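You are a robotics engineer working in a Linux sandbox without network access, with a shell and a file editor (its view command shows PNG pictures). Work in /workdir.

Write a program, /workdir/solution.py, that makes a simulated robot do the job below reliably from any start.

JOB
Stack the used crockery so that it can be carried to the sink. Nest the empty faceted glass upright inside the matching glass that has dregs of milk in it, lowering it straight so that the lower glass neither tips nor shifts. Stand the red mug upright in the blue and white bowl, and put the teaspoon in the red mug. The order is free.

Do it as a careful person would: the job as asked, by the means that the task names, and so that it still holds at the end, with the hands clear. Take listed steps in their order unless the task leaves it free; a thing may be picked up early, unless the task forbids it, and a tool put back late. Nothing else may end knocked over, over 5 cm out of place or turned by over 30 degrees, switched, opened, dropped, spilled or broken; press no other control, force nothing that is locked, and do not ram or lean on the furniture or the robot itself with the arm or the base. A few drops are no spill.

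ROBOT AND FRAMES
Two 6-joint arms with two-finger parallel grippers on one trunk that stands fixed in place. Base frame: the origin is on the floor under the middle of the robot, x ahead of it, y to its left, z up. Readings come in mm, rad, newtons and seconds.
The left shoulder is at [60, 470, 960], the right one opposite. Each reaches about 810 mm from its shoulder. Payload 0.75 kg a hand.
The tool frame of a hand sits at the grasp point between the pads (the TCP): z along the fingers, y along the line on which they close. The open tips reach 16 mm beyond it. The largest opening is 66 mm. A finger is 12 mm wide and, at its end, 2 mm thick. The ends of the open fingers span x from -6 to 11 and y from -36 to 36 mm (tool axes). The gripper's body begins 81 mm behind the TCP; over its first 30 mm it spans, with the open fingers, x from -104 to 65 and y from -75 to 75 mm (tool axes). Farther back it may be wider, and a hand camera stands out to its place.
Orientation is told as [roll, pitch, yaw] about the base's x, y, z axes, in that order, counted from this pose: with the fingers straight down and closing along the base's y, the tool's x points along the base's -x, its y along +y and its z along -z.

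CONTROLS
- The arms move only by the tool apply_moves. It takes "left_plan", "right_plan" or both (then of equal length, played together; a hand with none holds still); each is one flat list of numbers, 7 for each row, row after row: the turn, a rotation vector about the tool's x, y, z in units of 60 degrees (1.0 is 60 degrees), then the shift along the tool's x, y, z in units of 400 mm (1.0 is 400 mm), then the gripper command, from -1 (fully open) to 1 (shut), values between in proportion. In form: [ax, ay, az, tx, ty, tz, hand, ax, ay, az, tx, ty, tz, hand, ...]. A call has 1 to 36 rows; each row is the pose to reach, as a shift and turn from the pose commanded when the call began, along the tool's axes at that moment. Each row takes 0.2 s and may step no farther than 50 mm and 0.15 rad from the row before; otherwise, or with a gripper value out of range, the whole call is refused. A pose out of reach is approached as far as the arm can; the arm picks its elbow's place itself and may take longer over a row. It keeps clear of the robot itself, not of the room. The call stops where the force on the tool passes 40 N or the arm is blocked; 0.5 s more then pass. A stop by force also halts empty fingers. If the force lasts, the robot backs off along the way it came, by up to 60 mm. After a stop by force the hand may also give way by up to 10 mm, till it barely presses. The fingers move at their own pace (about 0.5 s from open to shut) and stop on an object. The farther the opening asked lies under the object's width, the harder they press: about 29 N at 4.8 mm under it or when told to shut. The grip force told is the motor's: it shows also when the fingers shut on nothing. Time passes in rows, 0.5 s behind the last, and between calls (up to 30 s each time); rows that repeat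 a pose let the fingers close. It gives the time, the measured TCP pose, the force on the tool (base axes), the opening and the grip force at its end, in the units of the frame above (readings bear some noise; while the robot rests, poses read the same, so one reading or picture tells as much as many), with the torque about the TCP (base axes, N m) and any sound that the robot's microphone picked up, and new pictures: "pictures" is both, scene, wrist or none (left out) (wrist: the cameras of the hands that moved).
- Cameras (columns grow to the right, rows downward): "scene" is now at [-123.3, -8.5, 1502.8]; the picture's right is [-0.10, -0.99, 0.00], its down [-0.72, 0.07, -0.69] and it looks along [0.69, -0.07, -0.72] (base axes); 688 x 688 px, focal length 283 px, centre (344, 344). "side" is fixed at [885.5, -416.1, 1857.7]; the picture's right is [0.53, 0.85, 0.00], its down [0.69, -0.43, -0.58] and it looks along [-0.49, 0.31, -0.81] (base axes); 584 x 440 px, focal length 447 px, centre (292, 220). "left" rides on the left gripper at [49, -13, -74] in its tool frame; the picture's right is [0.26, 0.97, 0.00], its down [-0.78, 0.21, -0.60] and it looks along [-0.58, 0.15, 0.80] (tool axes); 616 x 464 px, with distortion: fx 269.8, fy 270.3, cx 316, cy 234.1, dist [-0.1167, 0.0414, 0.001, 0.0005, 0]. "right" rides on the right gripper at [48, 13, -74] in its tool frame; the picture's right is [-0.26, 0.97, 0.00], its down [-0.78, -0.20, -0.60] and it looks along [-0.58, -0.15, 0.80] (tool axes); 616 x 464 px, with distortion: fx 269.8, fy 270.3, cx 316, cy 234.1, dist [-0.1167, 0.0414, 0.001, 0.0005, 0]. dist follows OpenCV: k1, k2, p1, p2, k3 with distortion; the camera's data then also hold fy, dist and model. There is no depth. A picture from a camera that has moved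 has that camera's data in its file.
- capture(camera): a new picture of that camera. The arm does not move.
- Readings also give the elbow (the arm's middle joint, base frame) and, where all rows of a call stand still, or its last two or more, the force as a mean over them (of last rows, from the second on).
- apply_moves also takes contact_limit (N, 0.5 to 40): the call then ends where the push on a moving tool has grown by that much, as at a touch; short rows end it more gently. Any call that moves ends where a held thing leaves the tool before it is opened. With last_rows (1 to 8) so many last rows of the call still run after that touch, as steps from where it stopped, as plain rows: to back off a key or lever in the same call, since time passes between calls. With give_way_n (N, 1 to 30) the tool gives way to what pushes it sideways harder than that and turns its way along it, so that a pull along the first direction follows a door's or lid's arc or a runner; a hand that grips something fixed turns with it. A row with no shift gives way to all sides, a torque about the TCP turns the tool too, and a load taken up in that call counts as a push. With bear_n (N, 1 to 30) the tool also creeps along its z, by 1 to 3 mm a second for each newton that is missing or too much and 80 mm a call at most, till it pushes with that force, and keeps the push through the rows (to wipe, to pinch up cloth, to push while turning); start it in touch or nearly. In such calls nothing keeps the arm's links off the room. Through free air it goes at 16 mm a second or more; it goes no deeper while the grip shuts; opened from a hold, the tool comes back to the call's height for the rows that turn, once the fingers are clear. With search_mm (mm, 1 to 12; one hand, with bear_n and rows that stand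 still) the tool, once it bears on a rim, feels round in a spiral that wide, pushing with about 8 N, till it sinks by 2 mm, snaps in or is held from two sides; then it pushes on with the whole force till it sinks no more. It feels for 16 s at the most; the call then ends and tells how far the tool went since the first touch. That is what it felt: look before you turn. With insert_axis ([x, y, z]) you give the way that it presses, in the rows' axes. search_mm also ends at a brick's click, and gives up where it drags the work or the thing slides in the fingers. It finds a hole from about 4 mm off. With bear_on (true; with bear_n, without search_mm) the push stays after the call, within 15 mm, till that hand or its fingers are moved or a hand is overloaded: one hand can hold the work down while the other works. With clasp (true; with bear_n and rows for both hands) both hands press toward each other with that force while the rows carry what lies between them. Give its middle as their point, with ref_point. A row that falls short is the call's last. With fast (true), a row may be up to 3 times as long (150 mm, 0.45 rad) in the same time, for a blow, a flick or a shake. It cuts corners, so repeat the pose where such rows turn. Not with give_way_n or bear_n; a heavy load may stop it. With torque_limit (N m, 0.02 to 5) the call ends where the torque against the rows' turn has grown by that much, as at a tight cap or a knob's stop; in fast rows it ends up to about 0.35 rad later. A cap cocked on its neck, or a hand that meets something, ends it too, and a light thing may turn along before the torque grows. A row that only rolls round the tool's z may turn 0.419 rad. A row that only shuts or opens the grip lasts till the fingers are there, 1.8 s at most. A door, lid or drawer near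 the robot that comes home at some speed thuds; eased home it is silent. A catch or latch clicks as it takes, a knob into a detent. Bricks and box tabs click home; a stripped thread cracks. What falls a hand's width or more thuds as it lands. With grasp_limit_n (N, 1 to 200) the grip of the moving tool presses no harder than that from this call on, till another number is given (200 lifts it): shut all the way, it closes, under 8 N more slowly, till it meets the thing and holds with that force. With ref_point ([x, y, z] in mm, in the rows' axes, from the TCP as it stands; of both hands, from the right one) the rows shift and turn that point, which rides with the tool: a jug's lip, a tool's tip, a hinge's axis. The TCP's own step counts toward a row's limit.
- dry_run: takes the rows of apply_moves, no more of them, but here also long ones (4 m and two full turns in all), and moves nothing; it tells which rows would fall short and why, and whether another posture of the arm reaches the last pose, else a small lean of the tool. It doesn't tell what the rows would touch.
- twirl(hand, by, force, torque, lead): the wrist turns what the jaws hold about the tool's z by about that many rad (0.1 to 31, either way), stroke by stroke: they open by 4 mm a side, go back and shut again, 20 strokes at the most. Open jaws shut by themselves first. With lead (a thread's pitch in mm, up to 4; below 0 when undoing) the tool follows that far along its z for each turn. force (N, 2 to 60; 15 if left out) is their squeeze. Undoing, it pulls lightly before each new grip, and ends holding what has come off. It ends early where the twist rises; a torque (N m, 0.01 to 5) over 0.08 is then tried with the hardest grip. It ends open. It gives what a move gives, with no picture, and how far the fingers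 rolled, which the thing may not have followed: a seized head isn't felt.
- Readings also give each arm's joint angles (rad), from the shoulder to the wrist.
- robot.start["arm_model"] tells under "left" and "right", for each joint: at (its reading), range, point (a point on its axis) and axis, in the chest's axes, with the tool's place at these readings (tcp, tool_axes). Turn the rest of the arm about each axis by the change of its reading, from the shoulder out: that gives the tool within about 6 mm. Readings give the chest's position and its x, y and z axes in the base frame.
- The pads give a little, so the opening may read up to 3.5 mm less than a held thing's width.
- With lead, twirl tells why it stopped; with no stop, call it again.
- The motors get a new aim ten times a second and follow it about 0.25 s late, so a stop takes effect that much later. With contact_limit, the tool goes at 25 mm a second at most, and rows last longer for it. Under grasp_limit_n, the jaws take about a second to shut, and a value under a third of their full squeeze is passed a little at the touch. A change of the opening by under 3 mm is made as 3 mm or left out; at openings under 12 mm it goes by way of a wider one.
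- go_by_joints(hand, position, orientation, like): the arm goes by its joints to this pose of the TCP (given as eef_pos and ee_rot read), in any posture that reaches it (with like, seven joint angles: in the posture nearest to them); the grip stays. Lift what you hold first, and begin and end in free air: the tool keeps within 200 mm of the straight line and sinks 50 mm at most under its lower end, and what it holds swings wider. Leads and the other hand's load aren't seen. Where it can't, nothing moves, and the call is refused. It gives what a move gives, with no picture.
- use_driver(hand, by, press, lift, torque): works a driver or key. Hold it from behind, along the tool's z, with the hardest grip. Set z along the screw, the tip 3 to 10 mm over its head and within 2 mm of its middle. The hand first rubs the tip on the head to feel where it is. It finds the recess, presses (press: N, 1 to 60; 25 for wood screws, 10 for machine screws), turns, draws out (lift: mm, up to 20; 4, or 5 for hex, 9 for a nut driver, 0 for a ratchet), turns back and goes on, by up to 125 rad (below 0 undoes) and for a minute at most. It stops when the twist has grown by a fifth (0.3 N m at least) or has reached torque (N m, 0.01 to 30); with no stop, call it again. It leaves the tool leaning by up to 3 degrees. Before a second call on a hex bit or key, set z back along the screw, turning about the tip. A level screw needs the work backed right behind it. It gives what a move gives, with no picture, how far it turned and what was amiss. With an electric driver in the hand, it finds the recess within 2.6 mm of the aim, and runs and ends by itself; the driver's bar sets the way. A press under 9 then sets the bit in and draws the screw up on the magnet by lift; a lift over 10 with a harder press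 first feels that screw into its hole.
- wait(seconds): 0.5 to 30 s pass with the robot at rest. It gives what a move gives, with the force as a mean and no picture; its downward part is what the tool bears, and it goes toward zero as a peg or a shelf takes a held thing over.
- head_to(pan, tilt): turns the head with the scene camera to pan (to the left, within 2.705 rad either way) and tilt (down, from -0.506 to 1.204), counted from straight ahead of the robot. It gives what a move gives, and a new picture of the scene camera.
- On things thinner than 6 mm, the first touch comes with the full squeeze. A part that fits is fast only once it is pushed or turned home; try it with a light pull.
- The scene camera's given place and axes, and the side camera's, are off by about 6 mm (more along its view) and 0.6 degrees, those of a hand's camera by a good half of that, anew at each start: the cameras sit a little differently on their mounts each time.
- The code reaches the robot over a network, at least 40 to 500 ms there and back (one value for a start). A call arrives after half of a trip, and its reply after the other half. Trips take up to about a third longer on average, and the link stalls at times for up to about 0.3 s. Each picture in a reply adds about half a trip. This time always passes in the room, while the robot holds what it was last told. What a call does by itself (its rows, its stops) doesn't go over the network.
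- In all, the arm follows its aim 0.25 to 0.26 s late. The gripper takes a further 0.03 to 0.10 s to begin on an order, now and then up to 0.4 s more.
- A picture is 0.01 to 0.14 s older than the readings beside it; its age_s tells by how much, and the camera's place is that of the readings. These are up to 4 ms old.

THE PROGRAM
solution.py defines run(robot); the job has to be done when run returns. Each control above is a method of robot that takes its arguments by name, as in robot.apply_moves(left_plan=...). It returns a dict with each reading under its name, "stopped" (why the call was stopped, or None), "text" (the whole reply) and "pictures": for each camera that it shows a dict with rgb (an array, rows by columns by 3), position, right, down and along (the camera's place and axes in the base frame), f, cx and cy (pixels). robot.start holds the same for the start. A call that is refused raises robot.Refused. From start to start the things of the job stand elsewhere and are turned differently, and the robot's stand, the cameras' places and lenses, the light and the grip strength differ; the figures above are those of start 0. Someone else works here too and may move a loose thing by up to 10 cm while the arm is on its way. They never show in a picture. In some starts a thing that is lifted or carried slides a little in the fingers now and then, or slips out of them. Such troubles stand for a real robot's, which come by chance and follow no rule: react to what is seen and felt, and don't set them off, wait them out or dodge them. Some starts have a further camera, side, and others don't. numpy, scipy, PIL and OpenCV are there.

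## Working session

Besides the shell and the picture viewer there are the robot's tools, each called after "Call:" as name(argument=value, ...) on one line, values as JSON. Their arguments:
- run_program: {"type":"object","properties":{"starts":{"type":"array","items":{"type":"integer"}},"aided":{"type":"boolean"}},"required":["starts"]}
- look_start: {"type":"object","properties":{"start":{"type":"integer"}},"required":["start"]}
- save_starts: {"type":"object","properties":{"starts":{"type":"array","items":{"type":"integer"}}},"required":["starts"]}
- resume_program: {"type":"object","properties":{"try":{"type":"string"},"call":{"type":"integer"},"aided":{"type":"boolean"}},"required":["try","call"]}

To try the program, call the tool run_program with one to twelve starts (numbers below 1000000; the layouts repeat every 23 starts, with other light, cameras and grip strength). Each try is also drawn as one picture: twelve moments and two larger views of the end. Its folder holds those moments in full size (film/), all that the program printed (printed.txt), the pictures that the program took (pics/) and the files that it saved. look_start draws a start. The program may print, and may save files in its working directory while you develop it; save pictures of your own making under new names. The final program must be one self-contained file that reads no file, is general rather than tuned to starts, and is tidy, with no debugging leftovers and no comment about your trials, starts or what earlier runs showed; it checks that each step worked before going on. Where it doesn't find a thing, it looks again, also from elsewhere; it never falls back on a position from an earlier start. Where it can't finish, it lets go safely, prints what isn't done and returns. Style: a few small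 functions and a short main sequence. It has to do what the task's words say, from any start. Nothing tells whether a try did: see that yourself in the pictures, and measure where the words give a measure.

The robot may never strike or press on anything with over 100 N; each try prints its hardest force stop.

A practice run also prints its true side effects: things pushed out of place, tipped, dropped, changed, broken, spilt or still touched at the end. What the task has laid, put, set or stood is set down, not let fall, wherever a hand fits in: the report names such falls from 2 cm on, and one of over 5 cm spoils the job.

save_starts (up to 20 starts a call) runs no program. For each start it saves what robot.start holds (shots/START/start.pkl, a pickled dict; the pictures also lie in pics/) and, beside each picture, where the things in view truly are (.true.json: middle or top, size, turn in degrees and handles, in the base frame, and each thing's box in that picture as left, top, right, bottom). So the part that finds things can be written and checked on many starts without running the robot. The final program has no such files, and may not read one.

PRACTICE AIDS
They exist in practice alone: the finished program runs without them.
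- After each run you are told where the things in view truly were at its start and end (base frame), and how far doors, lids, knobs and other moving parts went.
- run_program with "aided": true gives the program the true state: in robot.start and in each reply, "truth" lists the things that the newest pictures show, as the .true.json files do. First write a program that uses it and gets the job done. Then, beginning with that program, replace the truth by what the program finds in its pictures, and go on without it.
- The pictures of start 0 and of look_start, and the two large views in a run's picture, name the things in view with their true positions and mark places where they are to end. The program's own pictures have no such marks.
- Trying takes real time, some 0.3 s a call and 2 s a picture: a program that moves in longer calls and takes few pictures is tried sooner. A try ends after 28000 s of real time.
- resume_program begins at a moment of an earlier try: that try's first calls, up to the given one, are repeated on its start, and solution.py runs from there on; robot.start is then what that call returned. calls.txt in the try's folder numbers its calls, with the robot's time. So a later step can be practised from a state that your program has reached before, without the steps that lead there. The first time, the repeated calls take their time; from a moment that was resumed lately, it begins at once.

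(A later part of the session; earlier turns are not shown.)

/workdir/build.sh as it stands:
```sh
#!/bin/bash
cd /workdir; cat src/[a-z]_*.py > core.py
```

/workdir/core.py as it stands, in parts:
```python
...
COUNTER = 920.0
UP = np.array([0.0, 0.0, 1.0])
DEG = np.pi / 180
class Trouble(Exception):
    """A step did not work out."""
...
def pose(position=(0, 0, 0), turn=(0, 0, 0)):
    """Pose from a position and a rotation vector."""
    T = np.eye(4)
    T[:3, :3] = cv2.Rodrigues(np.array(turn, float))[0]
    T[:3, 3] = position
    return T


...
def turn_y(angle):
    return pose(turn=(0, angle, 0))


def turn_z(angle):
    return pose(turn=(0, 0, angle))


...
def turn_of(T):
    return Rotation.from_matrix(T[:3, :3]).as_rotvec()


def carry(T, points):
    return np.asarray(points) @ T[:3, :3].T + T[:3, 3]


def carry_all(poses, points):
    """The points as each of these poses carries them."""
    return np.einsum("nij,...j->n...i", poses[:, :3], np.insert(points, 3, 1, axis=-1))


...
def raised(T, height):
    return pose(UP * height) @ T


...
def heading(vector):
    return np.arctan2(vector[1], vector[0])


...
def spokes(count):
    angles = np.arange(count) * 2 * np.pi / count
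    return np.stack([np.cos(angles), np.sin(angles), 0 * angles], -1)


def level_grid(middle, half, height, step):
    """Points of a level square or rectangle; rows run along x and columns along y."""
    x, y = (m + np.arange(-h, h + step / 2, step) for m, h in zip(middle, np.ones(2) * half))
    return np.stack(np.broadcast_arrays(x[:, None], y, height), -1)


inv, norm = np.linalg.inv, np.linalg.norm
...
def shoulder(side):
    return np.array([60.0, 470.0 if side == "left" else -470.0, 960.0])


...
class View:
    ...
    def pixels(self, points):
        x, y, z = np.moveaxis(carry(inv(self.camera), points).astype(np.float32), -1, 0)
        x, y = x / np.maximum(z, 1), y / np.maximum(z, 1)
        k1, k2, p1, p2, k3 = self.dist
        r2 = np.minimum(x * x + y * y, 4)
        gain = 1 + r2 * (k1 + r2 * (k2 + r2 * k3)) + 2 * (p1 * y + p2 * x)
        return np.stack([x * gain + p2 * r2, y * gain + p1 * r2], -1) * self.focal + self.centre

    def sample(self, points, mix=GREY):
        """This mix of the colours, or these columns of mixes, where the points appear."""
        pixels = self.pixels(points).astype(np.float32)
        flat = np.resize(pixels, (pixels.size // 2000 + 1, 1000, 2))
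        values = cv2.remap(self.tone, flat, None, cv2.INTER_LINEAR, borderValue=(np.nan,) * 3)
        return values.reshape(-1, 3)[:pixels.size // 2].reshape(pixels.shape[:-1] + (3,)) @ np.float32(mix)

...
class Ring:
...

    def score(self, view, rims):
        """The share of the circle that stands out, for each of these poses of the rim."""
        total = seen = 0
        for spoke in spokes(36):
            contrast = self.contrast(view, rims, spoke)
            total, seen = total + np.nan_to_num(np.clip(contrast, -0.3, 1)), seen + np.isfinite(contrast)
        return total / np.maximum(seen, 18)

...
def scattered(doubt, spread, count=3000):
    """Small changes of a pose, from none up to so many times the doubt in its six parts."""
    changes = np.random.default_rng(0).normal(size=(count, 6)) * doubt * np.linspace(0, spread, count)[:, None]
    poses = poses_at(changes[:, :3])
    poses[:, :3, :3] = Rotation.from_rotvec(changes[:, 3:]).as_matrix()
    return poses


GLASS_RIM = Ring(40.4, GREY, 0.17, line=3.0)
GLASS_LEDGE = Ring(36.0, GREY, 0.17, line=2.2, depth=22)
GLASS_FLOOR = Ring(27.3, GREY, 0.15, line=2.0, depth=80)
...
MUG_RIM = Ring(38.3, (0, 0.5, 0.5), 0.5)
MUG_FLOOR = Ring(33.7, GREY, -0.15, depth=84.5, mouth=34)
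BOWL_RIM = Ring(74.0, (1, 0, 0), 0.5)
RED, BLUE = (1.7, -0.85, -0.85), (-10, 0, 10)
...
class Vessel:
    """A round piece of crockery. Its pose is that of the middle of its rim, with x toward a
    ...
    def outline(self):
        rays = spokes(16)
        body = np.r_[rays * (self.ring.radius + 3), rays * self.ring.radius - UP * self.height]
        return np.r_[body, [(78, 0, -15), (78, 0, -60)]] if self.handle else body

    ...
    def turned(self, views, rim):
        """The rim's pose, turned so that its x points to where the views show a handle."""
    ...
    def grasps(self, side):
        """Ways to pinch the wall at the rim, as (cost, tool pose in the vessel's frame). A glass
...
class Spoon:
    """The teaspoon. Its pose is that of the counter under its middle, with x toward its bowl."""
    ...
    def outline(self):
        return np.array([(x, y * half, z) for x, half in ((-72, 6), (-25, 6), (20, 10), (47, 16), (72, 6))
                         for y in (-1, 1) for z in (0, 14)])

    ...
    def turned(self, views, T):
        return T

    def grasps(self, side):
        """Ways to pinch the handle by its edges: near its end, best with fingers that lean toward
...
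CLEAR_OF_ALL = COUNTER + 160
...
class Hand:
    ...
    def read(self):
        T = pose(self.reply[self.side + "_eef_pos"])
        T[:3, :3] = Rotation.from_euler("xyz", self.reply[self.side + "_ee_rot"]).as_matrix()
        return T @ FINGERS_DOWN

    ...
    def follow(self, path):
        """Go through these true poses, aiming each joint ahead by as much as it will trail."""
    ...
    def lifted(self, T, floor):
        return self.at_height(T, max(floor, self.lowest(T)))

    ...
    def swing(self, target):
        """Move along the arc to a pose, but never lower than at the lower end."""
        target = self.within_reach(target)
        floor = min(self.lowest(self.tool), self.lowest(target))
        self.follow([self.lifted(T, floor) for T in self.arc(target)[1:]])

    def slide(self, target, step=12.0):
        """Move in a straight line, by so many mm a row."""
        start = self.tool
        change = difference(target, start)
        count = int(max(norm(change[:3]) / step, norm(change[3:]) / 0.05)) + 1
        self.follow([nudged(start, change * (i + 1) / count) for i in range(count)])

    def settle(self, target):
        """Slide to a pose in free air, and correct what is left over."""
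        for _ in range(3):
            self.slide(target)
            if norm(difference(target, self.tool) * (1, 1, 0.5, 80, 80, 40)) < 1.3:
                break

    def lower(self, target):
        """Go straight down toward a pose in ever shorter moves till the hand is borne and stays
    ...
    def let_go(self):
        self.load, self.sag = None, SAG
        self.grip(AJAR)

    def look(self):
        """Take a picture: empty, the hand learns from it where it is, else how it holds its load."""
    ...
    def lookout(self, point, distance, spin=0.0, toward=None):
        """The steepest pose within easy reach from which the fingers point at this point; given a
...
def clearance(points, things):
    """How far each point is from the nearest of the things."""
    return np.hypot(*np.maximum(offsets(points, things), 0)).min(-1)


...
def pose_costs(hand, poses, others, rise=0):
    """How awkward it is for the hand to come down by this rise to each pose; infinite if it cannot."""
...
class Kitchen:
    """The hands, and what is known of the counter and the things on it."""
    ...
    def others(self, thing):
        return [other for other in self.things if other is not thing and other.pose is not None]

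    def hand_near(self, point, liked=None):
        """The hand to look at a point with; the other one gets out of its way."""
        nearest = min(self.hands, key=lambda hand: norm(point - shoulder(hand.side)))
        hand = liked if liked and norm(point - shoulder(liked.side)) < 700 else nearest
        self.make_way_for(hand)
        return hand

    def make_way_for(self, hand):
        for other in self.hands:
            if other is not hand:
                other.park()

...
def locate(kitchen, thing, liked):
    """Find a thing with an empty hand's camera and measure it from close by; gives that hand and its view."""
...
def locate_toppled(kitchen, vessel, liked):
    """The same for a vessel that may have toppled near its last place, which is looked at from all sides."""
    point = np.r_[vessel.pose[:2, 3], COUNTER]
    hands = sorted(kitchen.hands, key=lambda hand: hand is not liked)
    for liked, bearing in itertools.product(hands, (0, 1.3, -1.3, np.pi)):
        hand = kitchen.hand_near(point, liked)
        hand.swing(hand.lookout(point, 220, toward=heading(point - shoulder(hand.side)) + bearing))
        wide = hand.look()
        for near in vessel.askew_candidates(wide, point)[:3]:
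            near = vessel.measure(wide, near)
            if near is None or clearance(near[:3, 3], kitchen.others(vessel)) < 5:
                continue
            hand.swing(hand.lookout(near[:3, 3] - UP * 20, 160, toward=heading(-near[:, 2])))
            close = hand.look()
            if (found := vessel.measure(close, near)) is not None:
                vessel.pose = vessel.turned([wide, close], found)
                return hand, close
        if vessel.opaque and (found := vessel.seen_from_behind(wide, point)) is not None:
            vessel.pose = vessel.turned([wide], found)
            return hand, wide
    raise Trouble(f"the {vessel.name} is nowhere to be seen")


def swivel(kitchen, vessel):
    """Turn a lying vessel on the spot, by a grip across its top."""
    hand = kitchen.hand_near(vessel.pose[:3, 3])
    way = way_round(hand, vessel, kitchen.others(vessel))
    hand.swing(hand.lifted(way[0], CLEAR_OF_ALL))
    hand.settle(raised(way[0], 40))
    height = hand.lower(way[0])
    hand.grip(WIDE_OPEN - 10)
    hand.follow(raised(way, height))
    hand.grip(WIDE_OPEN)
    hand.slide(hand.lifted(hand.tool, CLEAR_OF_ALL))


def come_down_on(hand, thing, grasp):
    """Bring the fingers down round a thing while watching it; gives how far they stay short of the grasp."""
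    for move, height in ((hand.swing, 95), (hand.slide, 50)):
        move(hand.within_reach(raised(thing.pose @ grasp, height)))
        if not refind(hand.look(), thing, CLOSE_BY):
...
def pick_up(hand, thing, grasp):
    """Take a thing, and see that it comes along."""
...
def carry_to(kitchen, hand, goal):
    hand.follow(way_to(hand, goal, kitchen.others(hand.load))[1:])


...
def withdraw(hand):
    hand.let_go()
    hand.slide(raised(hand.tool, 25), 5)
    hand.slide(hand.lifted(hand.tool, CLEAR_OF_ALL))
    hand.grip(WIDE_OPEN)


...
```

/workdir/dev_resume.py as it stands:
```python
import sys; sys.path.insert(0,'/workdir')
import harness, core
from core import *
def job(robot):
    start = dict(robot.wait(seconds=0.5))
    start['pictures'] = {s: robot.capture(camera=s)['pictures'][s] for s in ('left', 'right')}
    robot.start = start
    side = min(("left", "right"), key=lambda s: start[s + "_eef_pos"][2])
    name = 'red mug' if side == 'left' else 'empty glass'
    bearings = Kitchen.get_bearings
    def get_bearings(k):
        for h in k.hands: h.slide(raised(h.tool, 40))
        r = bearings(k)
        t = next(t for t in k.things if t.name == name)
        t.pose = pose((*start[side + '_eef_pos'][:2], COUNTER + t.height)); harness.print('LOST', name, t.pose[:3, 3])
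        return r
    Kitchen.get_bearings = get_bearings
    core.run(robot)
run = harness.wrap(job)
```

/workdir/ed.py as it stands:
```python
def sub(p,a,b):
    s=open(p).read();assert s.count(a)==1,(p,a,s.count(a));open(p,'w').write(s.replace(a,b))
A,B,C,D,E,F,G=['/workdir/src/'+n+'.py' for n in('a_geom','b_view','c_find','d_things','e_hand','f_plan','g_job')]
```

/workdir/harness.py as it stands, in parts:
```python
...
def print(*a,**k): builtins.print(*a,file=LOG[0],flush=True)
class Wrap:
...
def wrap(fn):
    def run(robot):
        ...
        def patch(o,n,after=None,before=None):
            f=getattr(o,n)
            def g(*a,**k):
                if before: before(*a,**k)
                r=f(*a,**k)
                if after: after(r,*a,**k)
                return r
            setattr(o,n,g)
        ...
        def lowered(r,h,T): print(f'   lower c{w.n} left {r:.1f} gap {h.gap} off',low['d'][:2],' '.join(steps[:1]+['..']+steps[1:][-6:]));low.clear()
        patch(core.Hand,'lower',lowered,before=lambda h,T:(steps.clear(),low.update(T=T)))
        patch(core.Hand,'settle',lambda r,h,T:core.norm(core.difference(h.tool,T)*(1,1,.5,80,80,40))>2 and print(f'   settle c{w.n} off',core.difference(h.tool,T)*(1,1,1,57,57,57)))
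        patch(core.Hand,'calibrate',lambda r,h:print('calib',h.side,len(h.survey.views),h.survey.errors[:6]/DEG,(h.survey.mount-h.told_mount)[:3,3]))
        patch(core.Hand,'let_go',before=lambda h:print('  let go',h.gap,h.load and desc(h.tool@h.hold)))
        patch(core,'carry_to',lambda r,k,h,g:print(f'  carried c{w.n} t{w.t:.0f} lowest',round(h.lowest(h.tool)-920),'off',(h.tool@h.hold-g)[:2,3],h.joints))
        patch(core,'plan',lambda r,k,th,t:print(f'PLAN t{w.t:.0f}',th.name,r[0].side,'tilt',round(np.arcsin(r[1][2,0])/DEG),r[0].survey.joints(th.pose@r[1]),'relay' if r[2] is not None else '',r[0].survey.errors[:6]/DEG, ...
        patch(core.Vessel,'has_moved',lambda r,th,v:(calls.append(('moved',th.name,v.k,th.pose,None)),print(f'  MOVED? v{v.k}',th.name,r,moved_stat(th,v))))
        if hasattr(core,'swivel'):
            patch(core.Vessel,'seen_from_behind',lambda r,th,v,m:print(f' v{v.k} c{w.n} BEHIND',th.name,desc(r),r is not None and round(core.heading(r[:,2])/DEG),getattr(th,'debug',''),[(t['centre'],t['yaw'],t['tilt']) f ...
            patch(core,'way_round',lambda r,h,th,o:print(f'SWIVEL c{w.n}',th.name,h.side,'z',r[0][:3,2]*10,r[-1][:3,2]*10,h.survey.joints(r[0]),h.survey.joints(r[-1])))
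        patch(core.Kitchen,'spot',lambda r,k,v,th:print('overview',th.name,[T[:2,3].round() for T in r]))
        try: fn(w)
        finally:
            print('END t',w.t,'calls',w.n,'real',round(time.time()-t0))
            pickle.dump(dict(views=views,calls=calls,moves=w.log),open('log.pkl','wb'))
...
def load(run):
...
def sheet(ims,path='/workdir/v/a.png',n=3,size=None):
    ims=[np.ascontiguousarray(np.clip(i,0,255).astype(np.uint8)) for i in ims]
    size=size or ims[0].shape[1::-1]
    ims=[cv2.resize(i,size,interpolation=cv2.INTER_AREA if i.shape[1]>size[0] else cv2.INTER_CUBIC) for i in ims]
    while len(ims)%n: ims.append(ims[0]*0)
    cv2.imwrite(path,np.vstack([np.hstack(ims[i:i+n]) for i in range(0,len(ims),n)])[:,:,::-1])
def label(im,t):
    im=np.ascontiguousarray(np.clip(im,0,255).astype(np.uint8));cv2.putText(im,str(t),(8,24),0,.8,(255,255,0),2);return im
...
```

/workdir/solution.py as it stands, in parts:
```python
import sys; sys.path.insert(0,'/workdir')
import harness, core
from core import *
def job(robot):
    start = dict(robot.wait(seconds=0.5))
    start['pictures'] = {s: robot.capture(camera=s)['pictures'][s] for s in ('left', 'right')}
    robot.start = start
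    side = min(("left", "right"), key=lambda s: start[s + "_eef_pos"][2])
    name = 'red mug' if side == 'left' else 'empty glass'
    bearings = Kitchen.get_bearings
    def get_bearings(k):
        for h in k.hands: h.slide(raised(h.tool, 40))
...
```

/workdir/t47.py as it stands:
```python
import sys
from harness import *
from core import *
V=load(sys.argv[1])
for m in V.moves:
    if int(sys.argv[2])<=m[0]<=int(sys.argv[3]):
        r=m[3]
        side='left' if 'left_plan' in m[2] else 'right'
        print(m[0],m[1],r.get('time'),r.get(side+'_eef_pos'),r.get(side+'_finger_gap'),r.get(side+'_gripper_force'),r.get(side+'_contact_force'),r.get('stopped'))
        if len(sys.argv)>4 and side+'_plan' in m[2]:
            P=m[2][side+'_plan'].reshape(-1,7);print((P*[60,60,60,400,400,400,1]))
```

Call:
resume_program(try="028_start210", call=115, aided=true)

```text
start 210: the program ran to its end; ended at 3202 s after 829 calls; force stops 0; side effects: mug tipped; mug was let fall 4 cm into its place; picture: runs/031_start210/film.png
truly, at the start (base frame, mm): faceted glass middle [425.0, -44.0, 965.0], turned -174.0 degrees; faceted glass middle [463.0, -277.0, 965.0], turned 10.0 degrees; mug middle [488.0, 83.0, 967.0], turned -18.0 degrees; cereal bowl middle [440.0, 404.0, 954.0], turned 142.0 degrees; teaspoon middle [371.0, 220.0, 927.0], turned 178.0 degrees; hob screw middle [636.0, -500.0, 923.0], turned -87.0 degrees; hob screw middle [640.0, -410.0, 928.0], turned -90.0 degrees; hob screw middle [662.0, -468.0, 923.0], turned 47.0 degrees; spanner middle [625.0, 160.0, 924.0], turned -107.0 degrees; insulating tape middle [650.0, -630.0, 929.0], turned -90.0 degrees
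truly, at the end (base frame, mm): faceted glass middle [462.0, -273.0, 998.0], turned 173.0 degrees; faceted glass middle [462.0, -274.0, 965.0], turned 9.0 degrees; mug middle [477.0, 147.0, 951.0], turned -61.0 degrees; cereal bowl middle [440.0, 404.0, 954.0], turned 142.0 degrees; teaspoon middle [371.0, 220.0, 927.0], turned 178.0 degrees; black probe middle [595.0, 528.0, 926.0], turned -90.0 degrees; red probe middle [620.0, 528.0, 926.0], turned -90.0 degrees; hob screw middle [636.0, -500.0, 923.0], turned -87.0 degrees; hob screw middle [640.0, -410.0, 928.0], turned -90.0 degrees
truly, parts that move: tool drawer slides from 0 (shut) to 420 (open) mm: 0 at the start, 0 to 0 on the way, 0 at the end; multimeter dial turns from -90 (shut) to 90 (open) degrees: 0 at the start, 0 to 0 on the way, 0 at the end
c149 Trouble: the left arm stopped in row 5 (left hand): the held thing left the tool; the commanded pose is now the measured one.
c208 Trouble: the fingers do not get round the red mug.
c272 Trouble: the red mug is nowhere to be seen.
c332 Trouble: the red mug is nowhere to be seen.
c390 Trouble: the red mug is nowhere to be seen.
c448 Trouble: the red mug is nowhere to be seen.
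c448 Not done: the red mug is not in the bowl.
c502 Trouble: the red mug is nowhere to be seen.
c556 Trouble: the red mug is nowhere to be seen.
c610 Trouble: the red mug is nowhere to be seen.
c664 Trouble: the red mug is nowhere to be seen.
c718 Trouble: the red mug is nowhere to be seen.
c774 Trouble: the red mug is nowhere to be seen.
c828 Trouble: the red mug is nowhere to be seen.
c828 Not done: the teaspoon is not in the red mug.
```

```bash
cd /workdir && cp core.py solution.py; grep -nE "LOST|SWIVEL|BEHIND|PLAN|Trouble|lower|settle|STOP|located red|SOUND" runs/031_start210/log.txt | cut -c1-250 | head -40; python3 t47.py 031_start210 138 152 | cut -c1-200
```

```text
8:LOST red mug [ 412.2  184.4 1015. ]
71: v26 c74 BEHIND red mug [509.5 154.8 959.3] yaw -37 tilt 90.0 -37 (np.float64(0.9242424242424242), array([-174.8,  -38.5, -303.5])) [([476.0, 147.0, 951.0], -69.0, 89)]
72:  located red mug [509.5 154.8 959.3] yaw -127 tilt 90.0 | err [ 40.3  -9.9 -39.2] true yaw -69.0 tilt 89
73:SWIVEL c74 red mug left z [ 2.4  0.3 -9.7] [ 0.5 -2.4 -9.7] [-0.7  0.4  1.3  0.2  1.3 -0.1] [-0.5  0.4  1.3 -0.2  1.3  1.7]
74:   settle c78 off [ 2.2 -1.5  3.1 -0.2 -0.5 -0.1]
75:   lower c83 left 26.3 gap 65.8 off [-1.2  1.9] 47:36.4/7 .. 37:27.4/5 24:26.1/12 9:26.1/21 19:26.3/-4
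132: v46 c131 BEHIND red mug [514.  176.  959.3] yaw 19 tilt 90.0 19 (np.float64(0.9833333333333333), array([-173.2,  141.6, -143.8])) [([477.0, 147.0, 951.0], -68.0, 89)]
133:  located red mug [514.  176.  959.3] yaw -71 tilt 90.0 | err [ 44.1  11.4 -39.2] true yaw -68.0 tilt 89
134:SWIVEL c131 red mug left z [-1.1 -2.2 -9.7] [ 2.1 -1.2 -9.7] [-0.6  0.5  1.  -0.2  1.5 -0.8] [-0.7  0.3  1.4  0.1  1.2 -2.5]
135:   settle c135 off [-1.9  0.6 -6.   0.6  0.9 -0.3]
136:   lower c147 left 6.0 gap 65.8 off [-1.9  2.1] 41:33.2/7 .. 14:6.9/5 11:4.0/5 6:4.0/1 0:3.0/10 -7:2.9/9 1:6.0/-8
137:   STOP 149 stopped in row 5 (left hand): the held thing left the tool; the commanded pose is now the measured one
138:Trouble: the left arm stopped in row 5 (left hand): the held thing left the tool; the commanded pose is now the measured one.
196: v65 c199 BEHIND red mug [517.4 176.2 959.3] yaw 23 tilt 90.0 23 (np.float64(0.9393939393939394), array([-172.8,  165.8, -132.7])) [([478.0, 144.0, 951.0], -67.0, 89)]
197:  located red mug [517.4 176.2 959.3] yaw -67 tilt 90.0 | err [ 46.8  14.7 -39.2] true yaw -67.0 tilt 89
198:PLAN t784 red mug left tilt 50 [-0.3  0.7  1.1 -0.8  1.6  2.9] relay [ 1.  -0.1  0.  -2.3 -0.2  0.1] [-1.  -0.1  2. ] 115
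199:   settle c205 off [-0.4  0.1  4.9 -0.8 -0.  -0.2]
200:   settle c208 off [ 6.8  6.3  4.8 -0.6 -0.4  1.2]
201:Trouble: the fingers do not get round the red mug.
259: v84 c258 BEHIND red mug None False (np.float64(0.9545454545454546), array([-174.8,  171. , -106.3])) [([477.0, 147.0, 951.0], -61.0, 89)]
263: v85 c260 BEHIND red mug None False (np.float64(0.9393939393939394), array([-218.8,  114.7,  -82.2])) [([477.0, 147.0, 951.0], -61.0, 89)]
267: v86 c262 BEHIND red mug None False (np.float64(0.9393939393939394), array([-219.7,  114.2,  -79.6])) [([477.0, 147.0, 951.0], -61.0, 89)]
271: v87 c264 BEHIND red mug None False (np.float64(0.9393939393939394), array([-221.9,  114. ,  -79.4])) [([477.0, 147.0, 951.0], -61.0, 89)]
275: v88 c266 BEHIND red mug None False (np.float64(0.9393939393939394), array([-173.8,  169.4, -104.5])) [([477.0, 147.0, 951.0], -61.0, 89)]
279: v89 c268 BEHIND red mug None False (np.float64(0.9545454545454546), array([-221.2,  114.2,  -82.4])) [([477.0, 147.0, 951.0], -61.0, 89)]
283: v90 c270 BEHIND red mug None False (np.float64(0.9545454545454546), array([-220.4,  113.8,  -83. ])) [([477.0, 147.0, 951.0], -61.0, 89)]
287: v91 c272 BEHIND red mug None False (np.float64(0.9393939393939394), array([-220.8,  113.7,  -81.6])) [([477.0, 147.0, 951.0], -61.0, 89)]
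288:Trouble: the red mug is nowhere to be seen.
345: v110 c318 BEHIND red mug None False (np.float64(0.9545454545454546), array([-174. ,  168.1, -109.2])) [([477.0, 147.0, 951.0], -61.0, 89)]
349: v111 c320 BEHIND red mug None False (np.float64(0.9545454545454546), array([-221.2,  115. ,  -80.5])) [([477.0, 147.0, 951.0], -61.0, 89)]
353: v112 c322 BEHIND red mug None False (np.float64(0.9545454545454546), array([-221.6,  113.1,  -84.7])) [([477.0, 147.0, 951.0], -61.0, 89)]
357: v113 c324 BEHIND red mug None False (np.float64(0.9393939393939394), array([-221. ,  115.4,  -76.9])) [([477.0, 147.0, 951.0], -61.0, 89)]
361: v114 c326 BEHIND red mug None False (np.float64(0.9545454545454546), array([-173.5,  168.1, -105.9])) [([477.0, 147.0, 951.0], -61.0, 89)]
365: v115 c328 BEHIND red mug None False (np.float64(0.9545454545454546), array([-220.6,  115.9,  -78.6])) [([477.0, 147.0, 951.0], -61.0, 89)]
369: v116 c330 BEHIND red mug None False (np.float64(0.9393939393939394), array([-221.3,  113.4,  -79.2])) [([477.0, 147.0, 951.0], -61.0, 89)]
373: v117 c332 BEHIND red mug None False (np.float64(0.9393939393939394), array([-222. ,  113.4,  -78.5])) [([477.0, 147.0, 951.0], -61.0, 89)]
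374:Trouble: the red mug is nowhere to be seen.
431: v136 c376 BEHIND red mug None False (np.float64(0.9545454545454546), array([-174.4,  168.4, -109.3])) [([477.0, 147.0, 951.0], -61.0, 89)]
435: v137 c378 BEHIND red mug None False (np.float64(0.9393939393939394), array([-220.6,  114.6,  -82.4])) [([477.0, 147.0, 951.0], -61.0, 89)]
439: v138 c380 BEHIND red mug None False (np.float64(0.9242424242424242), array([-221.8, -114.2,  -13.5])) [([477.0, 147.0, 951.0], -61.0, 89)]
138 apply_moves 618.9 [473.9, 168.6, 1009.7] 65.8 0.1 [21.9, -13.9, 6.6] None
139 apply_moves 620.2 [473.6, 168.7, 1002.1] 65.8 0.1 [24.1, -14.9, 6.9] None
140 apply_moves 621.6 [473.1, 169.2, 997.8] 65.8 0.1 [23.2, -15.0, 6.5] None
141 apply_moves 622.9 [473.7, 168.9, 996.9] 65.8 0.1 [21.1, -14.0, 5.3] None
142 apply_moves 624.3 [473.6, 169.1, 993.9] 65.8 0.0 [21.6, -13.5, 5.2] None
143 apply_moves 625.6 [473.1, 169.4, 991.0] 66.0 0.2 [22.7, -13.6, 5.3] None
144 apply_moves 627.0 [472.8, 169.1, 991.0] 65.8 0.1 [9.6, -5.8, 0.9] None
145 apply_moves 628.3 [472.7, 169.1, 990.0] 66.0 0.8 [18.1, -10.8, 10.5] None
146 apply_moves 629.7 [472.7, 169.1, 989.9] 66.0 0.9 [5.4, -3.4, 8.7] None
147 apply_moves 630.6 [470.9, 170.1, 993.0] 65.8 0.0 [-18.1, 9.7, -8.1] None
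148 apply_moves 632.1 [471.0, 169.8, 994.0] 61.2 25.9 [-9.1, 5.3, -0.6] None
149 apply_moves 634.1 [470.0, 169.2, 997.6] 55.7 0.2 [-8.3, 5.5, -4.1] stopped in row 5 (left hand): the held thing left the tool; the commanded pose is now the measured one
150 apply_moves 635.9 [470.2, 168.4, 1006.2] 28.8 2.8 [-2.6, 1.6, 3.9] None
151 apply_moves 638.2 [470.0, 169.2, 1033.8] 27.6 0.2 [-18.4, 12.5, -9.5] None
152 apply_moves 640.5 [456.7, 176.7, 1097.5] 27.6 0.0 [-6.9, 3.9, -10.3] None
```

```bash
cd /workdir && cp src_bak11/{d_things,f_plan,g_job}.py src/ && python3 - <<'E'
from ed import *
sub(D,'''    def score(self, view, rims):
        return sum(ring.score(view, rims) for ring in self.rings)
''','''    def lying_axis(self, view, middle):
        """Where the view shows the tinted wall lying, as a pose with x along it and away from the camera."""
        points = level_grid(middle, 150, COUNTER + self.lying_level, 3)
        tinted = cv2.blur(np.float32(view.sample(points, self.tint) > 1), (23, 23))
        axis = pose(points.reshape(-1, 3)[tinted.argmax()]) @ turn_z(heading(middle - view.camera[:3, 3]))
        rays = np.tile(np.roll(spokes(24), 1, 1), (6, 1))
        along = np.repeat(np.linspace(-0.49, 0.49, 6), 24)[:, None] * (self.height, 0, 0)
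        for spread in (2, 0.5, 0.15):
            axes = axis @ scattered((8, 8, 0, 0, 0, 50 * DEG), spread)
            eyes = carry_all(inv(axes), view.camera[:3, 3])
            facing = eyes @ rays.T / norm(eyes[:, 1:], axis=1, keepdims=True)
            on, beside = (view.sample(carry_all(axes, along + rays * (self.ring.radius + out)), self.tint) > 1
                          for out in (0, 6))
            scores = (np.average(on, 1, facing > 0.2) - np.average(beside, 1, abs(facing) < 0.3)) * (eyes[:, 0] < 0)
            axis = axes[scores.argmax()]
        self.debug = scores.max()
        return axis if scores.max() > 0.75 else None

    def score(self, view, rims):
        return sum(ring.score(view, rims) for ring in self.rings)
''')
E
./build.sh
cat > t74.py <<'E'
from harness import *
from core import *
mug = Vessel("red mug", (MUG_RIM, MUG_FLOOR), (95, 109), tint=RED, handle=True, pinch=27, depth=14)
ims=[]
for a in sys.argv[1:]:
  r,ks=a.split(':');V=load(r)
  for k in map(int,ks.split(',')):
    v=V[k];t=time.time();m=[t for t in v.truth if t['name']=='mug' and t['centre'][0]<700]
    T=mug.lying_axis(v,np.array(m[0]['centre'] if m else (480,170,920),float)+(20,20,0));print(r,k,round(mug.debug,2),T is not None and (T[:3,3],round(heading(T[:,0])/DEG)),m and (m[0]['centre'],m[0]['yaw'],m[0]['tilt']),v.camera[:3,3])
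    im=v.rgb.copy()
    if T is not None:
        for d,c in((0,(0,255,0)),(95,(0,0,255))):
            for u in v.pixels(carry(T@turn_y(np.pi/2),spokes(24)*39-UP*(d-47.5))): cv2.circle(im,tuple(np.clip(u,-99,999).astype(int)),2,c,-1)
    ims.append(label(im,k))
sheet(ims,size=(346,261),n=4)
E
python3 t74.py 031_start210:26,46,65,84,85,138,27,47 022_start100:26,27 023_start114:24,25
```

```text
031_start210 26 0.97 (array([470. , 161.4, 959.3]), 18) ([476.0, 147.0, 951.0], -69.0, 89) [ 242.2  305.  1133.1]
031_start210 46 0.98 (array([472.7, 161.7, 959.3]), 19) ([477.0, 147.0, 951.0], -68.0, 89) [ 331.9  262.9 1132.7]
031_start210 65 0.92 (array([474.6, 158.1, 959.3]), 23) ([478.0, 144.0, 951.0], -67.0, 89) [ 330.2  276.6 1132.2]
031_start210 84 0.94 (array([471.8, 160.7, 959.3]), 29) ([477.0, 147.0, 951.0], -61.0, 89) [ 333.6  278.2 1134.1]
031_start210 85 0.94 (array([472.7, 161. , 959.3]), 30) ([477.0, 147.0, 951.0], -61.0, 89) [ 388.   245.3 1178.1]
031_start210 138 0.92 (array([471.3, 162.4, 959.3]), 27) ([477.0, 147.0, 951.0], -61.0, 89) [ 389.7  244.8 1181.1]
031_start210 27 0.89 (array([472.3, 161.6, 959.3]), 18) ([476.0, 147.0, 951.0], -69.0, 89) [ 344.4  418.2 1127. ]
031_start210 47 0.82 (array([477.5, 157.5, 959.3]), -156) ([478.0, 144.0, 951.0], -67.0, 89) [ 368.7  405.7 1259.7]
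022_start100 26 0.15 False ([410.0, -49.0, 967.0], -92.0, 0) [ 383.8  -31.6 1189.9]
022_start100 27 0.2 False ([410.0, -49.0, 967.0], -92.0, 0) [ 392.6  -44.7 1147.8]
023_start114 24 0.38 False ([461.0, -100.0, 967.0], 97.0, 0) [ 351.3 -216.1 1243.7]
023_start114 25 0.37 False ([461.0, -100.0, 967.0], 97.0, 0) [ 373.4 -128.2 1202.9]
```

View /workdir/v/a.png

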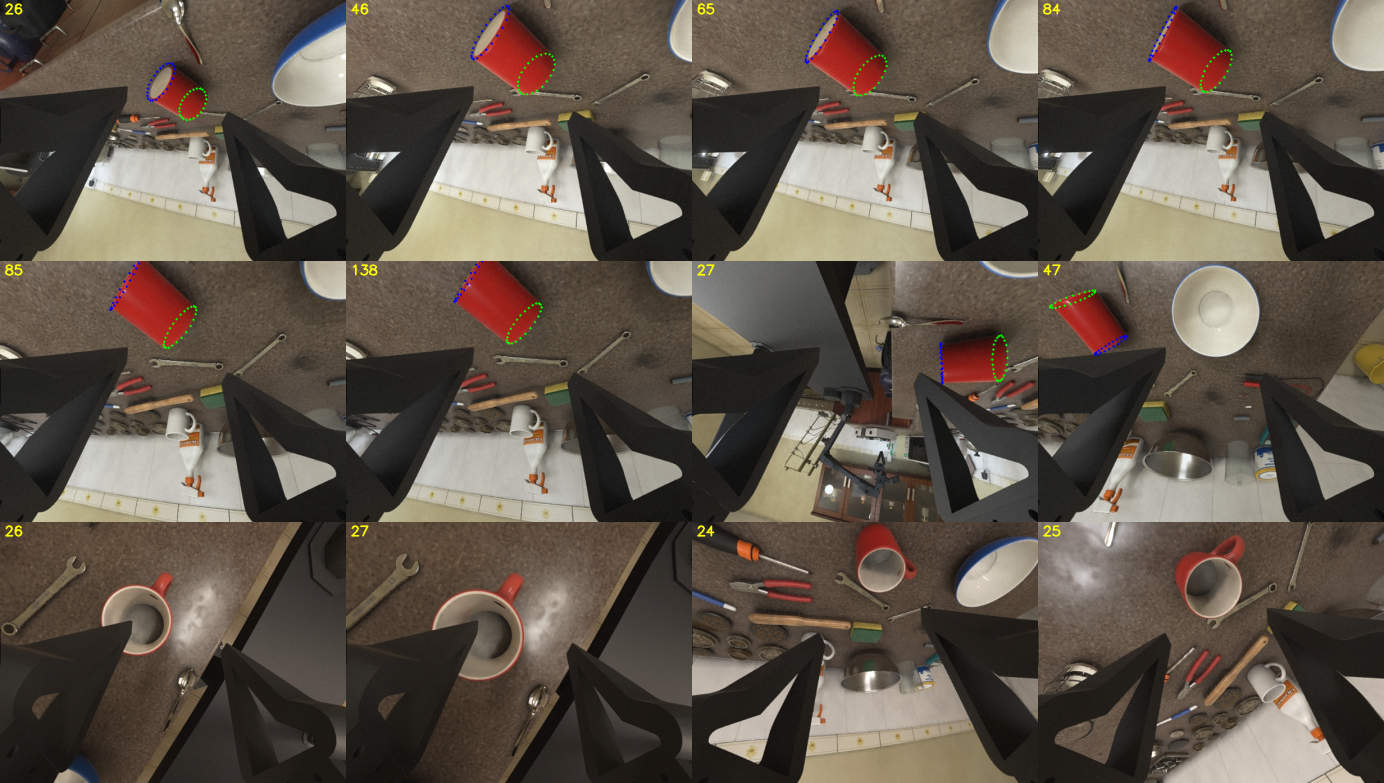

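```bash
cd /workdir && python3 - <<'E'
from ed import *
sub(D,'''        """Where the view shows the tinted wall lying, as a pose with x along it and away from the camera."""''','''        """The pose, with x along its axis, at which the view shows a tinted wall lying, or None."""''')
sub(D,'''        axis = pose(points.reshape(-1, 3)[tinted.argmax()]) @ turn_z(heading(middle - view.camera[:3, 3]))
''','''        axis = pose(points.reshape(-1, 3)[tinted.argmax()])
''')
sub(D,'''            scores = (np.average(on, 1, facing > 0.2) - np.average(beside, 1, abs(facing) < 0.3)) * (eyes[:, 0] < 0)
''','''            scores = np.average(on, 1, facing > 0.2) - np.average(beside, 1, abs(facing) < 0.3)
''')
sub(G,'''                vessel.pose = vessel.turned([wide, close], found)
                return hand, close
    raise Trouble(f"the {vessel.name} is nowhere to be seen")
''','''                vessel.pose = vessel.turned([wide, close], found)
                return hand, close
    hand = kitchen.hand_near(point)
    hand.swing(hand.lookout(point, 220))
    if vessel.opaque and (axis := vessel.lying_axis(hand.look(), point)) is not None:
        swivel(kitchen, hand, vessel, axis)
        raise Trouble(f"the {vessel.name} lay with its mouth out of reach")
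    raise Trouble(f"the {vessel.name} is nowhere to be seen")


def swivel(kitchen, hand, vessel, axis):
    """Turn the far end of a lying vessel toward the shoulder, with the open fingers astride it."""
    middle, steep = axis[:3, 3], hand.lookout(axis[:3, 3], 30)
    aside = np.arctan(np.tan(heading(axis[:, 0]) - heading(middle - shoulder(hand.side))))
    way = np.array([pose(middle, turn_of(steep)) @ turn_z(-angle) @ pose((-3.5, 0, -30))
                    for angle in np.linspace(aside, np.copysign(2.7, aside), 30)])
    if np.isinf(pose_costs(hand, way, kitchen.others(vessel))).any():
        raise Trouble(f"there is no room to turn the {vessel.name}")
    hand.swing(hand.lifted(way[0], CLEAR_OF_ALL))
    hand.settle(raised(way[0], 35))
    if hand.lower(way[0]) < 15:
        hand.follow(raised(way, -10))
    vessel.pose = pose(middle)
    hand.slide(hand.lifted(hand.tool, CLEAR_OF_ALL))
''')
s=open('harness.py').read()
a=s.index("        if hasattr(core,'swivel'):");b=s.index("        patch(core.Kitchen,'spot'")
s=s[:a]+"""        if hasattr(core,'swivel'):
            patch(core.Vessel,'lying_axis',lambda r,th,v,m:print(f' v{v.k} c{w.n} AXIS',th.name,r is not None and (r[:3,3],round(core.heading(r[:,0])/DEG)),getattr(th,'debug',''),[(t['centre'],t['yaw'],t['tilt']) for t in w.now if t['name']=='mug']))
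            patch(core,'swivel',lambda r,k,h,th,a:(w.capture(camera=h.side),print(f'SWIVEL c{w.n}',th.name,h.side,[(t['centre'],t['yaw'],t['tilt']) for t in w.now if t['name']=='mug'])))
"""+s[b:]
open('harness.py','w').write(s)
s=open('dev_resume.py').read()
s=s.replace("    core.run(robot)\n","""    P = core.persist
    class Stop(BaseException): pass
    def persist(n, step, *a):
        if not P(min(n, 4), step, *a): raise Stop
        return True
    core.persist = persist
    try: core.run(robot)
    except Stop: core.print('gave up')
""")
open('dev_resume.py','w').write(s)
E
./build.sh; cp dev_resume.py solution.py
```

```text
(no output)
```

Call:
resume_program(try="028_start210", call=115, aided=true)

```text
start 210: the program ran to its end; ended at 1094 s after 313 calls; force stops 0; side effects: none; picture: runs/032_start210/film.png
truly, at the start (base frame, mm): faceted glass middle [425.0, -44.0, 965.0], turned -174.0 degrees; faceted glass middle [463.0, -277.0, 965.0], turned 10.0 degrees; mug middle [488.0, 83.0, 967.0], turned -18.0 degrees; cereal bowl middle [440.0, 404.0, 954.0], turned 142.0 degrees; teaspoon middle [371.0, 220.0, 927.0], turned 178.0 degrees; hob screw middle [636.0, -500.0, 923.0], turned -87.0 degrees; hob screw middle [640.0, -410.0, 928.0], turned -90.0 degrees; hob screw middle [662.0, -468.0, 923.0], turned 47.0 degrees; spanner middle [625.0, 160.0, 924.0], turned -107.0 degrees; insulating tape middle [650.0, -630.0, 929.0], turned -90.0 degrees
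truly, at the end (base frame, mm): faceted glass middle [462.0, -273.0, 998.0], turned 173.0 degrees; faceted glass middle [462.0, -274.0, 965.0], turned 9.0 degrees; mug middle [453.0, 400.0, 980.0], turned -16.0 degrees; cereal bowl middle [441.0, 404.0, 954.0], turned 142.0 degrees; teaspoon middle [448.0, 416.0, 1002.0], turned -137.0 degrees; black probe middle [595.0, 528.0, 926.0], turned -90.0 degrees; red probe middle [620.0, 528.0, 926.0], turned -90.0 degrees; hob screw middle [636.0, -500.0, 923.0], turned -87.0 degrees; hob screw middle [640.0, -410.0, 928.0], turned -90.0 degrees; hob screw middle [662.0, -468.0, 923.0], turned 47.0 degrees
truly, parts that move: tool drawer slides from 0 (shut) to 420 (open) mm: 0 at the start, 0 to 0 on the way, 0 at the end; multimeter dial turns from -90 (shut) to 90 (open) degrees: 0 at the start, 0 to 0 on the way, 0 at the end
c121 Trouble: the red mug lay with its mouth out of reach.
```

```bash
cd /workdir && cp src_bak11/../core.py /tmp/core_dev.py; grep -nE "LOST|SWIVEL|AXIS|PLAN|Trouble|lower|settle|STOP|located red|SOUND" runs/032_start210/log.txt | cut -c1-220 | head -40
```

```text
8:LOST red mug [ 412.2  184.4 1015. ]
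95: v38 c102 AXIS red mug (array([474. , 159.9, 959.3]), 22) 0.9833333333333333 [([476.0, 147.0, 951.0], -69.0, 89)]
96:   lower c118 left 2.4 gap 66.0 off [0.6 1.2] 41:31.2/7 .. 5:5.2/9 -1:2.7/13 -9:2.5/14 -18:2.4/22 -27:2.2/26 -18:2.4/4
97:SWIVEL c121 red mug left [([486.0, 165.0, 951.0], 5.0, 89), ([855.0, 80.0, 967.0], 110.0, 0)]
98:Trouble: the red mug lay with its mouth out of reach.
162:  located red mug [468.4 211.3 959.3] yaw 5 tilt 89.2 | err [  1.4  48.  -39.2] true yaw 5.0 tilt 89
163:PLAN t823 red mug left tilt 50 [-0.4  0.2  1.9 -0.9  0.5  2. ] relay [ 1.1 -0.  -0.2 -2.3 -0.   0.2] [-0.9 -0.4  2.3] 115
164:   settle c184 off [-1.7 -1.5 -1.1  0.   0.  -0.6]
170:   lower c200 left 13.4 gap 5.3 off [-1.3 -3.3] 20:23.5/4 .. 15:18.5/5 11:14.9/5 7:13.5/10 4:13.3/14 9:13.4/2
178:  located red mug [ 424.2  117.8 1015. ] yaw -64 tilt 0.0 | err [ 2.6 -1.7  0.5] true yaw -67.0 tilt 0
179:PLAN t898 red mug left tilt 20 [-0.7  0.3  1.5 -0.2  1.2 -2.1]  [ 1.1 -0.  -0.2 -2.3 -0.   0.2] [-0.9 -0.4  2.3] 126
182:   lower c228 left -0.4 gap 28.1 off [ 0.2 -0.6] 16:23.2/7 .. 4:15.9/6 1:11.1/7 -2:8.8/7 -5:6.1/7 -8:3.4/7 -11:-0.4/7
188:   lower c249 left 10.9 gap 4.8 off [ 0.  -2.6] 74:77.3/6 .. 11:17.6/4 7:14.5/7 4:13.2/12 1:12.1/17 -2:10.9/16 3:10.9/1
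191:  located red mug [ 435.   401.3 1028.8] yaw -16 tilt 3.8 | err [ 1.3 -4.   1.3] true yaw -16.0 tilt 3
195:  located red mug [ 435.1  401.5 1028.6] yaw -16 tilt 3.6 | err [ 1.3 -3.7  1.1] true yaw -16.0 tilt 3
200:PLAN t997 teaspoon left tilt -15 [-0.6  0.4  1.4 -0.1  1.6  2.6]  [ 1.1 -0.  -0.2 -2.3 -0.   0.2] [-1.  -0.4  2.3] 145
203:   lower c282 left 6.2 gap 27.4 off [ 0.1 -0.9] 19:28.2/7 .. -2:9.1/6 -5:6.3/12 -8:6.2/17 -11:6.1/20 -14:6.0/23 -5:6.2/2
209:   lower c306 left 0.0 gap 7.0 off [-0.5  0.7] 97:97.3/6 .. 15:16.4/6 11:12.8/6 8:9.2/6 5:5.7/6 2:2.7/6 -1:0.0/7
```

```bash
cd /workdir; head -3 solution.py; cp runs/028_start200/solution.py core_028.py; cp core_028.py solution.py; diff core_028.py core.py; ls runs/032_start210
```

```text
import sys; sys.path.insert(0,'/workdir')
import harness, core
from core import *
64a65,69
> def carry_all(poses, points):
>     """The points as each of these poses carries them."""
>     return np.einsum("nij,...j->n...i", poses[:, :3], np.insert(points, 3, 1, axis=-1))
> 
> 
559a565,582
>     def lying_axis(self, view, middle):
>         """The pose, with x along its axis, at which the view shows a tinted wall lying, or None."""
>         points = level_grid(middle, 150, COUNTER + self.lying_level, 3)
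>         tinted = cv2.blur(np.float32(view.sample(points, self.tint) > 1), (23, 23))
>         axis = pose(points.reshape(-1, 3)[tinted.argmax()])
>         rays = np.tile(np.roll(spokes(24), 1, 1), (6, 1))
>         along = np.repeat(np.linspace(-0.49, 0.49, 6), 24)[:, None] * (self.height, 0, 0)
>         for spread in (2, 0.5, 0.15):
>             axes = axis @ scattered((8, 8, 0, 0, 0, 50 * DEG), spread)
>             eyes = carry_all(inv(axes), view.camera[:3, 3])
>             facing = eyes @ rays.T / norm(eyes[:, 1:], axis=1, keepdims=True)
>             on, beside = (view.sample(carry_all(axes, along + rays * (self.ring.radius + out)), self.tint) > 1
>                           for out in (0, 6))
>             scores = np.average(on, 1, facing > 0.2) - np.average(beside, 1, abs(facing) < 0.3)
>             axis = axes[scores.argmax()]
>         self.debug = scores.max()
>         return axis if scores.max() > 0.75 else None
> 
1135a1159,1163
>     hand = kitchen.hand_near(point)
>     hand.swing(hand.lookout(point, 220))
>     if vessel.opaque and (axis := vessel.lying_axis(hand.look(), point)) is not None:
>         swivel(kitchen, hand, vessel, axis)
>         raise Trouble(f"the {vessel.name} lay with its mouth out of reach")
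1136a1165,1180
> 
> 
> def swivel(kitchen, hand, vessel, axis):
>     """Turn the far end of a lying vessel toward the shoulder, with the open fingers astride it."""
>     middle, steep = axis[:3, 3], hand.lookout(axis[:3, 3], 30)
>     aside = np.arctan(np.tan(heading(axis[:, 0]) - heading(middle - shoulder(hand.side))))
>     way = np.array([pose(middle, turn_of(steep)) @ turn_z(-angle) @ pose((-3.5, 0, -30))
>                     for angle in np.linspace(aside, np.copysign(2.7, aside), 30)])
>     if np.isinf(pose_costs(hand, way, kitchen.others(vessel))).any():
>         raise Trouble(f"there is no room to turn the {vessel.name}")
>     hand.swing(hand.lifted(way[0], CLEAR_OF_ALL))
>     hand.settle(raised(way[0], 35))
>     if hand.lower(way[0]) < 15:
>         hand.follow(raised(way, -10))
>     vessel.pose = pose(middle)
>     hand.slide(hand.lifted(hand.tool, CLEAR_OF_ALL))
calls.txt
film
film.png
log.pkl
log.txt
pics
printed.txt
solution.py
```

View /workdir/runs/032_start210/film.png

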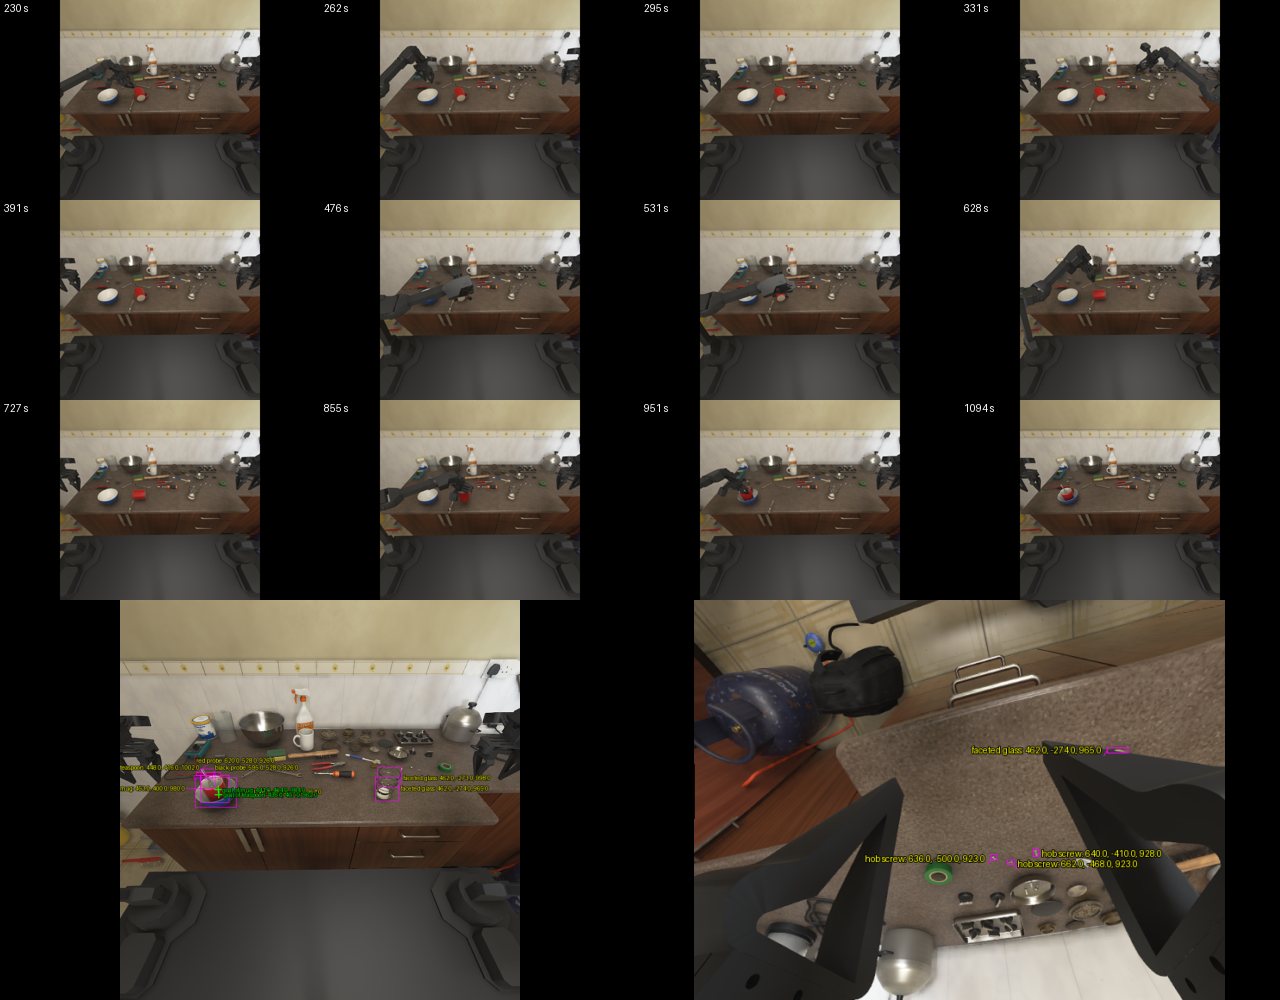

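```bash
cd /workdir && cat > dev_topple.py <<'E'
import sys; sys.path.insert(0,'/workdir')
import harness, core
from core import *
def lay(kitchen, thing, target, rng):
    locate(kitchen, target, None); locate(kitchen, thing, None)
    others = kitchen.others(thing); p0 = thing.pose
    ways = [(h, g) for h in kitchen.hands for c, g in thing.grasps(h.side) if abs(g[2,0]) < .7]
    ways = [(h, g) for h, g in ways if pose_costs(h, (p0 @ g)[None], others)[0] < 10]
    want = rng.uniform(-70, 70) * DEG
    for _ in range(1500):
        c = np.array([kitchen.edge + 90, (target.pose[1,3] + p0[1,3]) / 2]) + rng.normal(size=2) * (20, 70)
        T = pose((*c, 0)) @ turn_z(want + rng.normal() * .2) @ turn_y(52 * DEG) @ pose((0, 0, 45)) @ turn_z(rng.choice([-1, 1]) * rng.uniform(70, 150) * DEG)
        T = raised(T, COUNTER - carry(T, thing.outline())[:, 2].min()); O = carry(T, thing.outline())
        O = np.r_[O, O + 40 * T[:3, 2]]
        if O[:,0].min() < kitchen.edge + 30 or O[:,0].max() > kitchen.edge + 250 or clearance(O * (1,1,0), others).min() < 15: continue
        ok = [(h, g) for h in kitchen.hands if (G := [g for hh, g in ways if hh is h]) for g, k in zip(G, pose_costs(h, T @ np.array(G), others)) if k < 4]
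        if ok: break
    else: harness.print('LAY impossible'); return True
    hand, g = ok[rng.integers(len(ok))]
    locate(kitchen, thing, hand); kitchen.make_way_for(hand)
    pick_up(hand, thing, g); carry_to(kitchen, hand, T); hand.look()
    hand.settle(raised(T @ inv(hand.hold), 20)); hand.lower(raised(T @ inv(hand.hold), -8))
    hand.let_go(); hand.slide(hand.tool @ pose((0, 0, -50)), 5); withdraw(hand)
    thing.pose = pose((*(carry(T, (0,0,-45))[:2] + rng.normal(size=2) * 25), COUNTER + thing.height))
    harness.print('LAID', thing.name, T[:3,3], 'mouth', round(heading(T[:,2]) / DEG))
    return True
def job(robot):
    glass = Vessel("empty glass", (GLASS_RIM, GLASS_LEDGE, GLASS_FLOOR), (90, 117), pinch=21, depth=-3, lying=78)
    milk_glass = Vessel("glass with milk", (GLASS_RIM, GLASS_LEDGE), (90,), milk=True)
    mug = Vessel("red mug", (MUG_RIM, MUG_FLOOR), (95, 109), tint=RED, handle=True, pinch=27, depth=14)
    bowl = Vessel("bowl", (BOWL_RIM,), (68,), tint=BLUE)
    kitchen = Kitchen(robot, [bowl, mug, milk_glass, glass, Spoon()])
    persist(2, kitchen.get_bearings)
    rng = np.random.default_rng(int(robot.start['pictures']['scene']['rgb'].sum()))
    persist(1, lay, kitchen, mug, bowl, rng)
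    if not persist(5, put, kitchen, mug, bowl): core.print('NOT DONE', mug.name)
    persist(3, step_back, kitchen)
run = harness.wrap(job)
E
cp dev_topple.py solution.py
```

```text
(no output)
```

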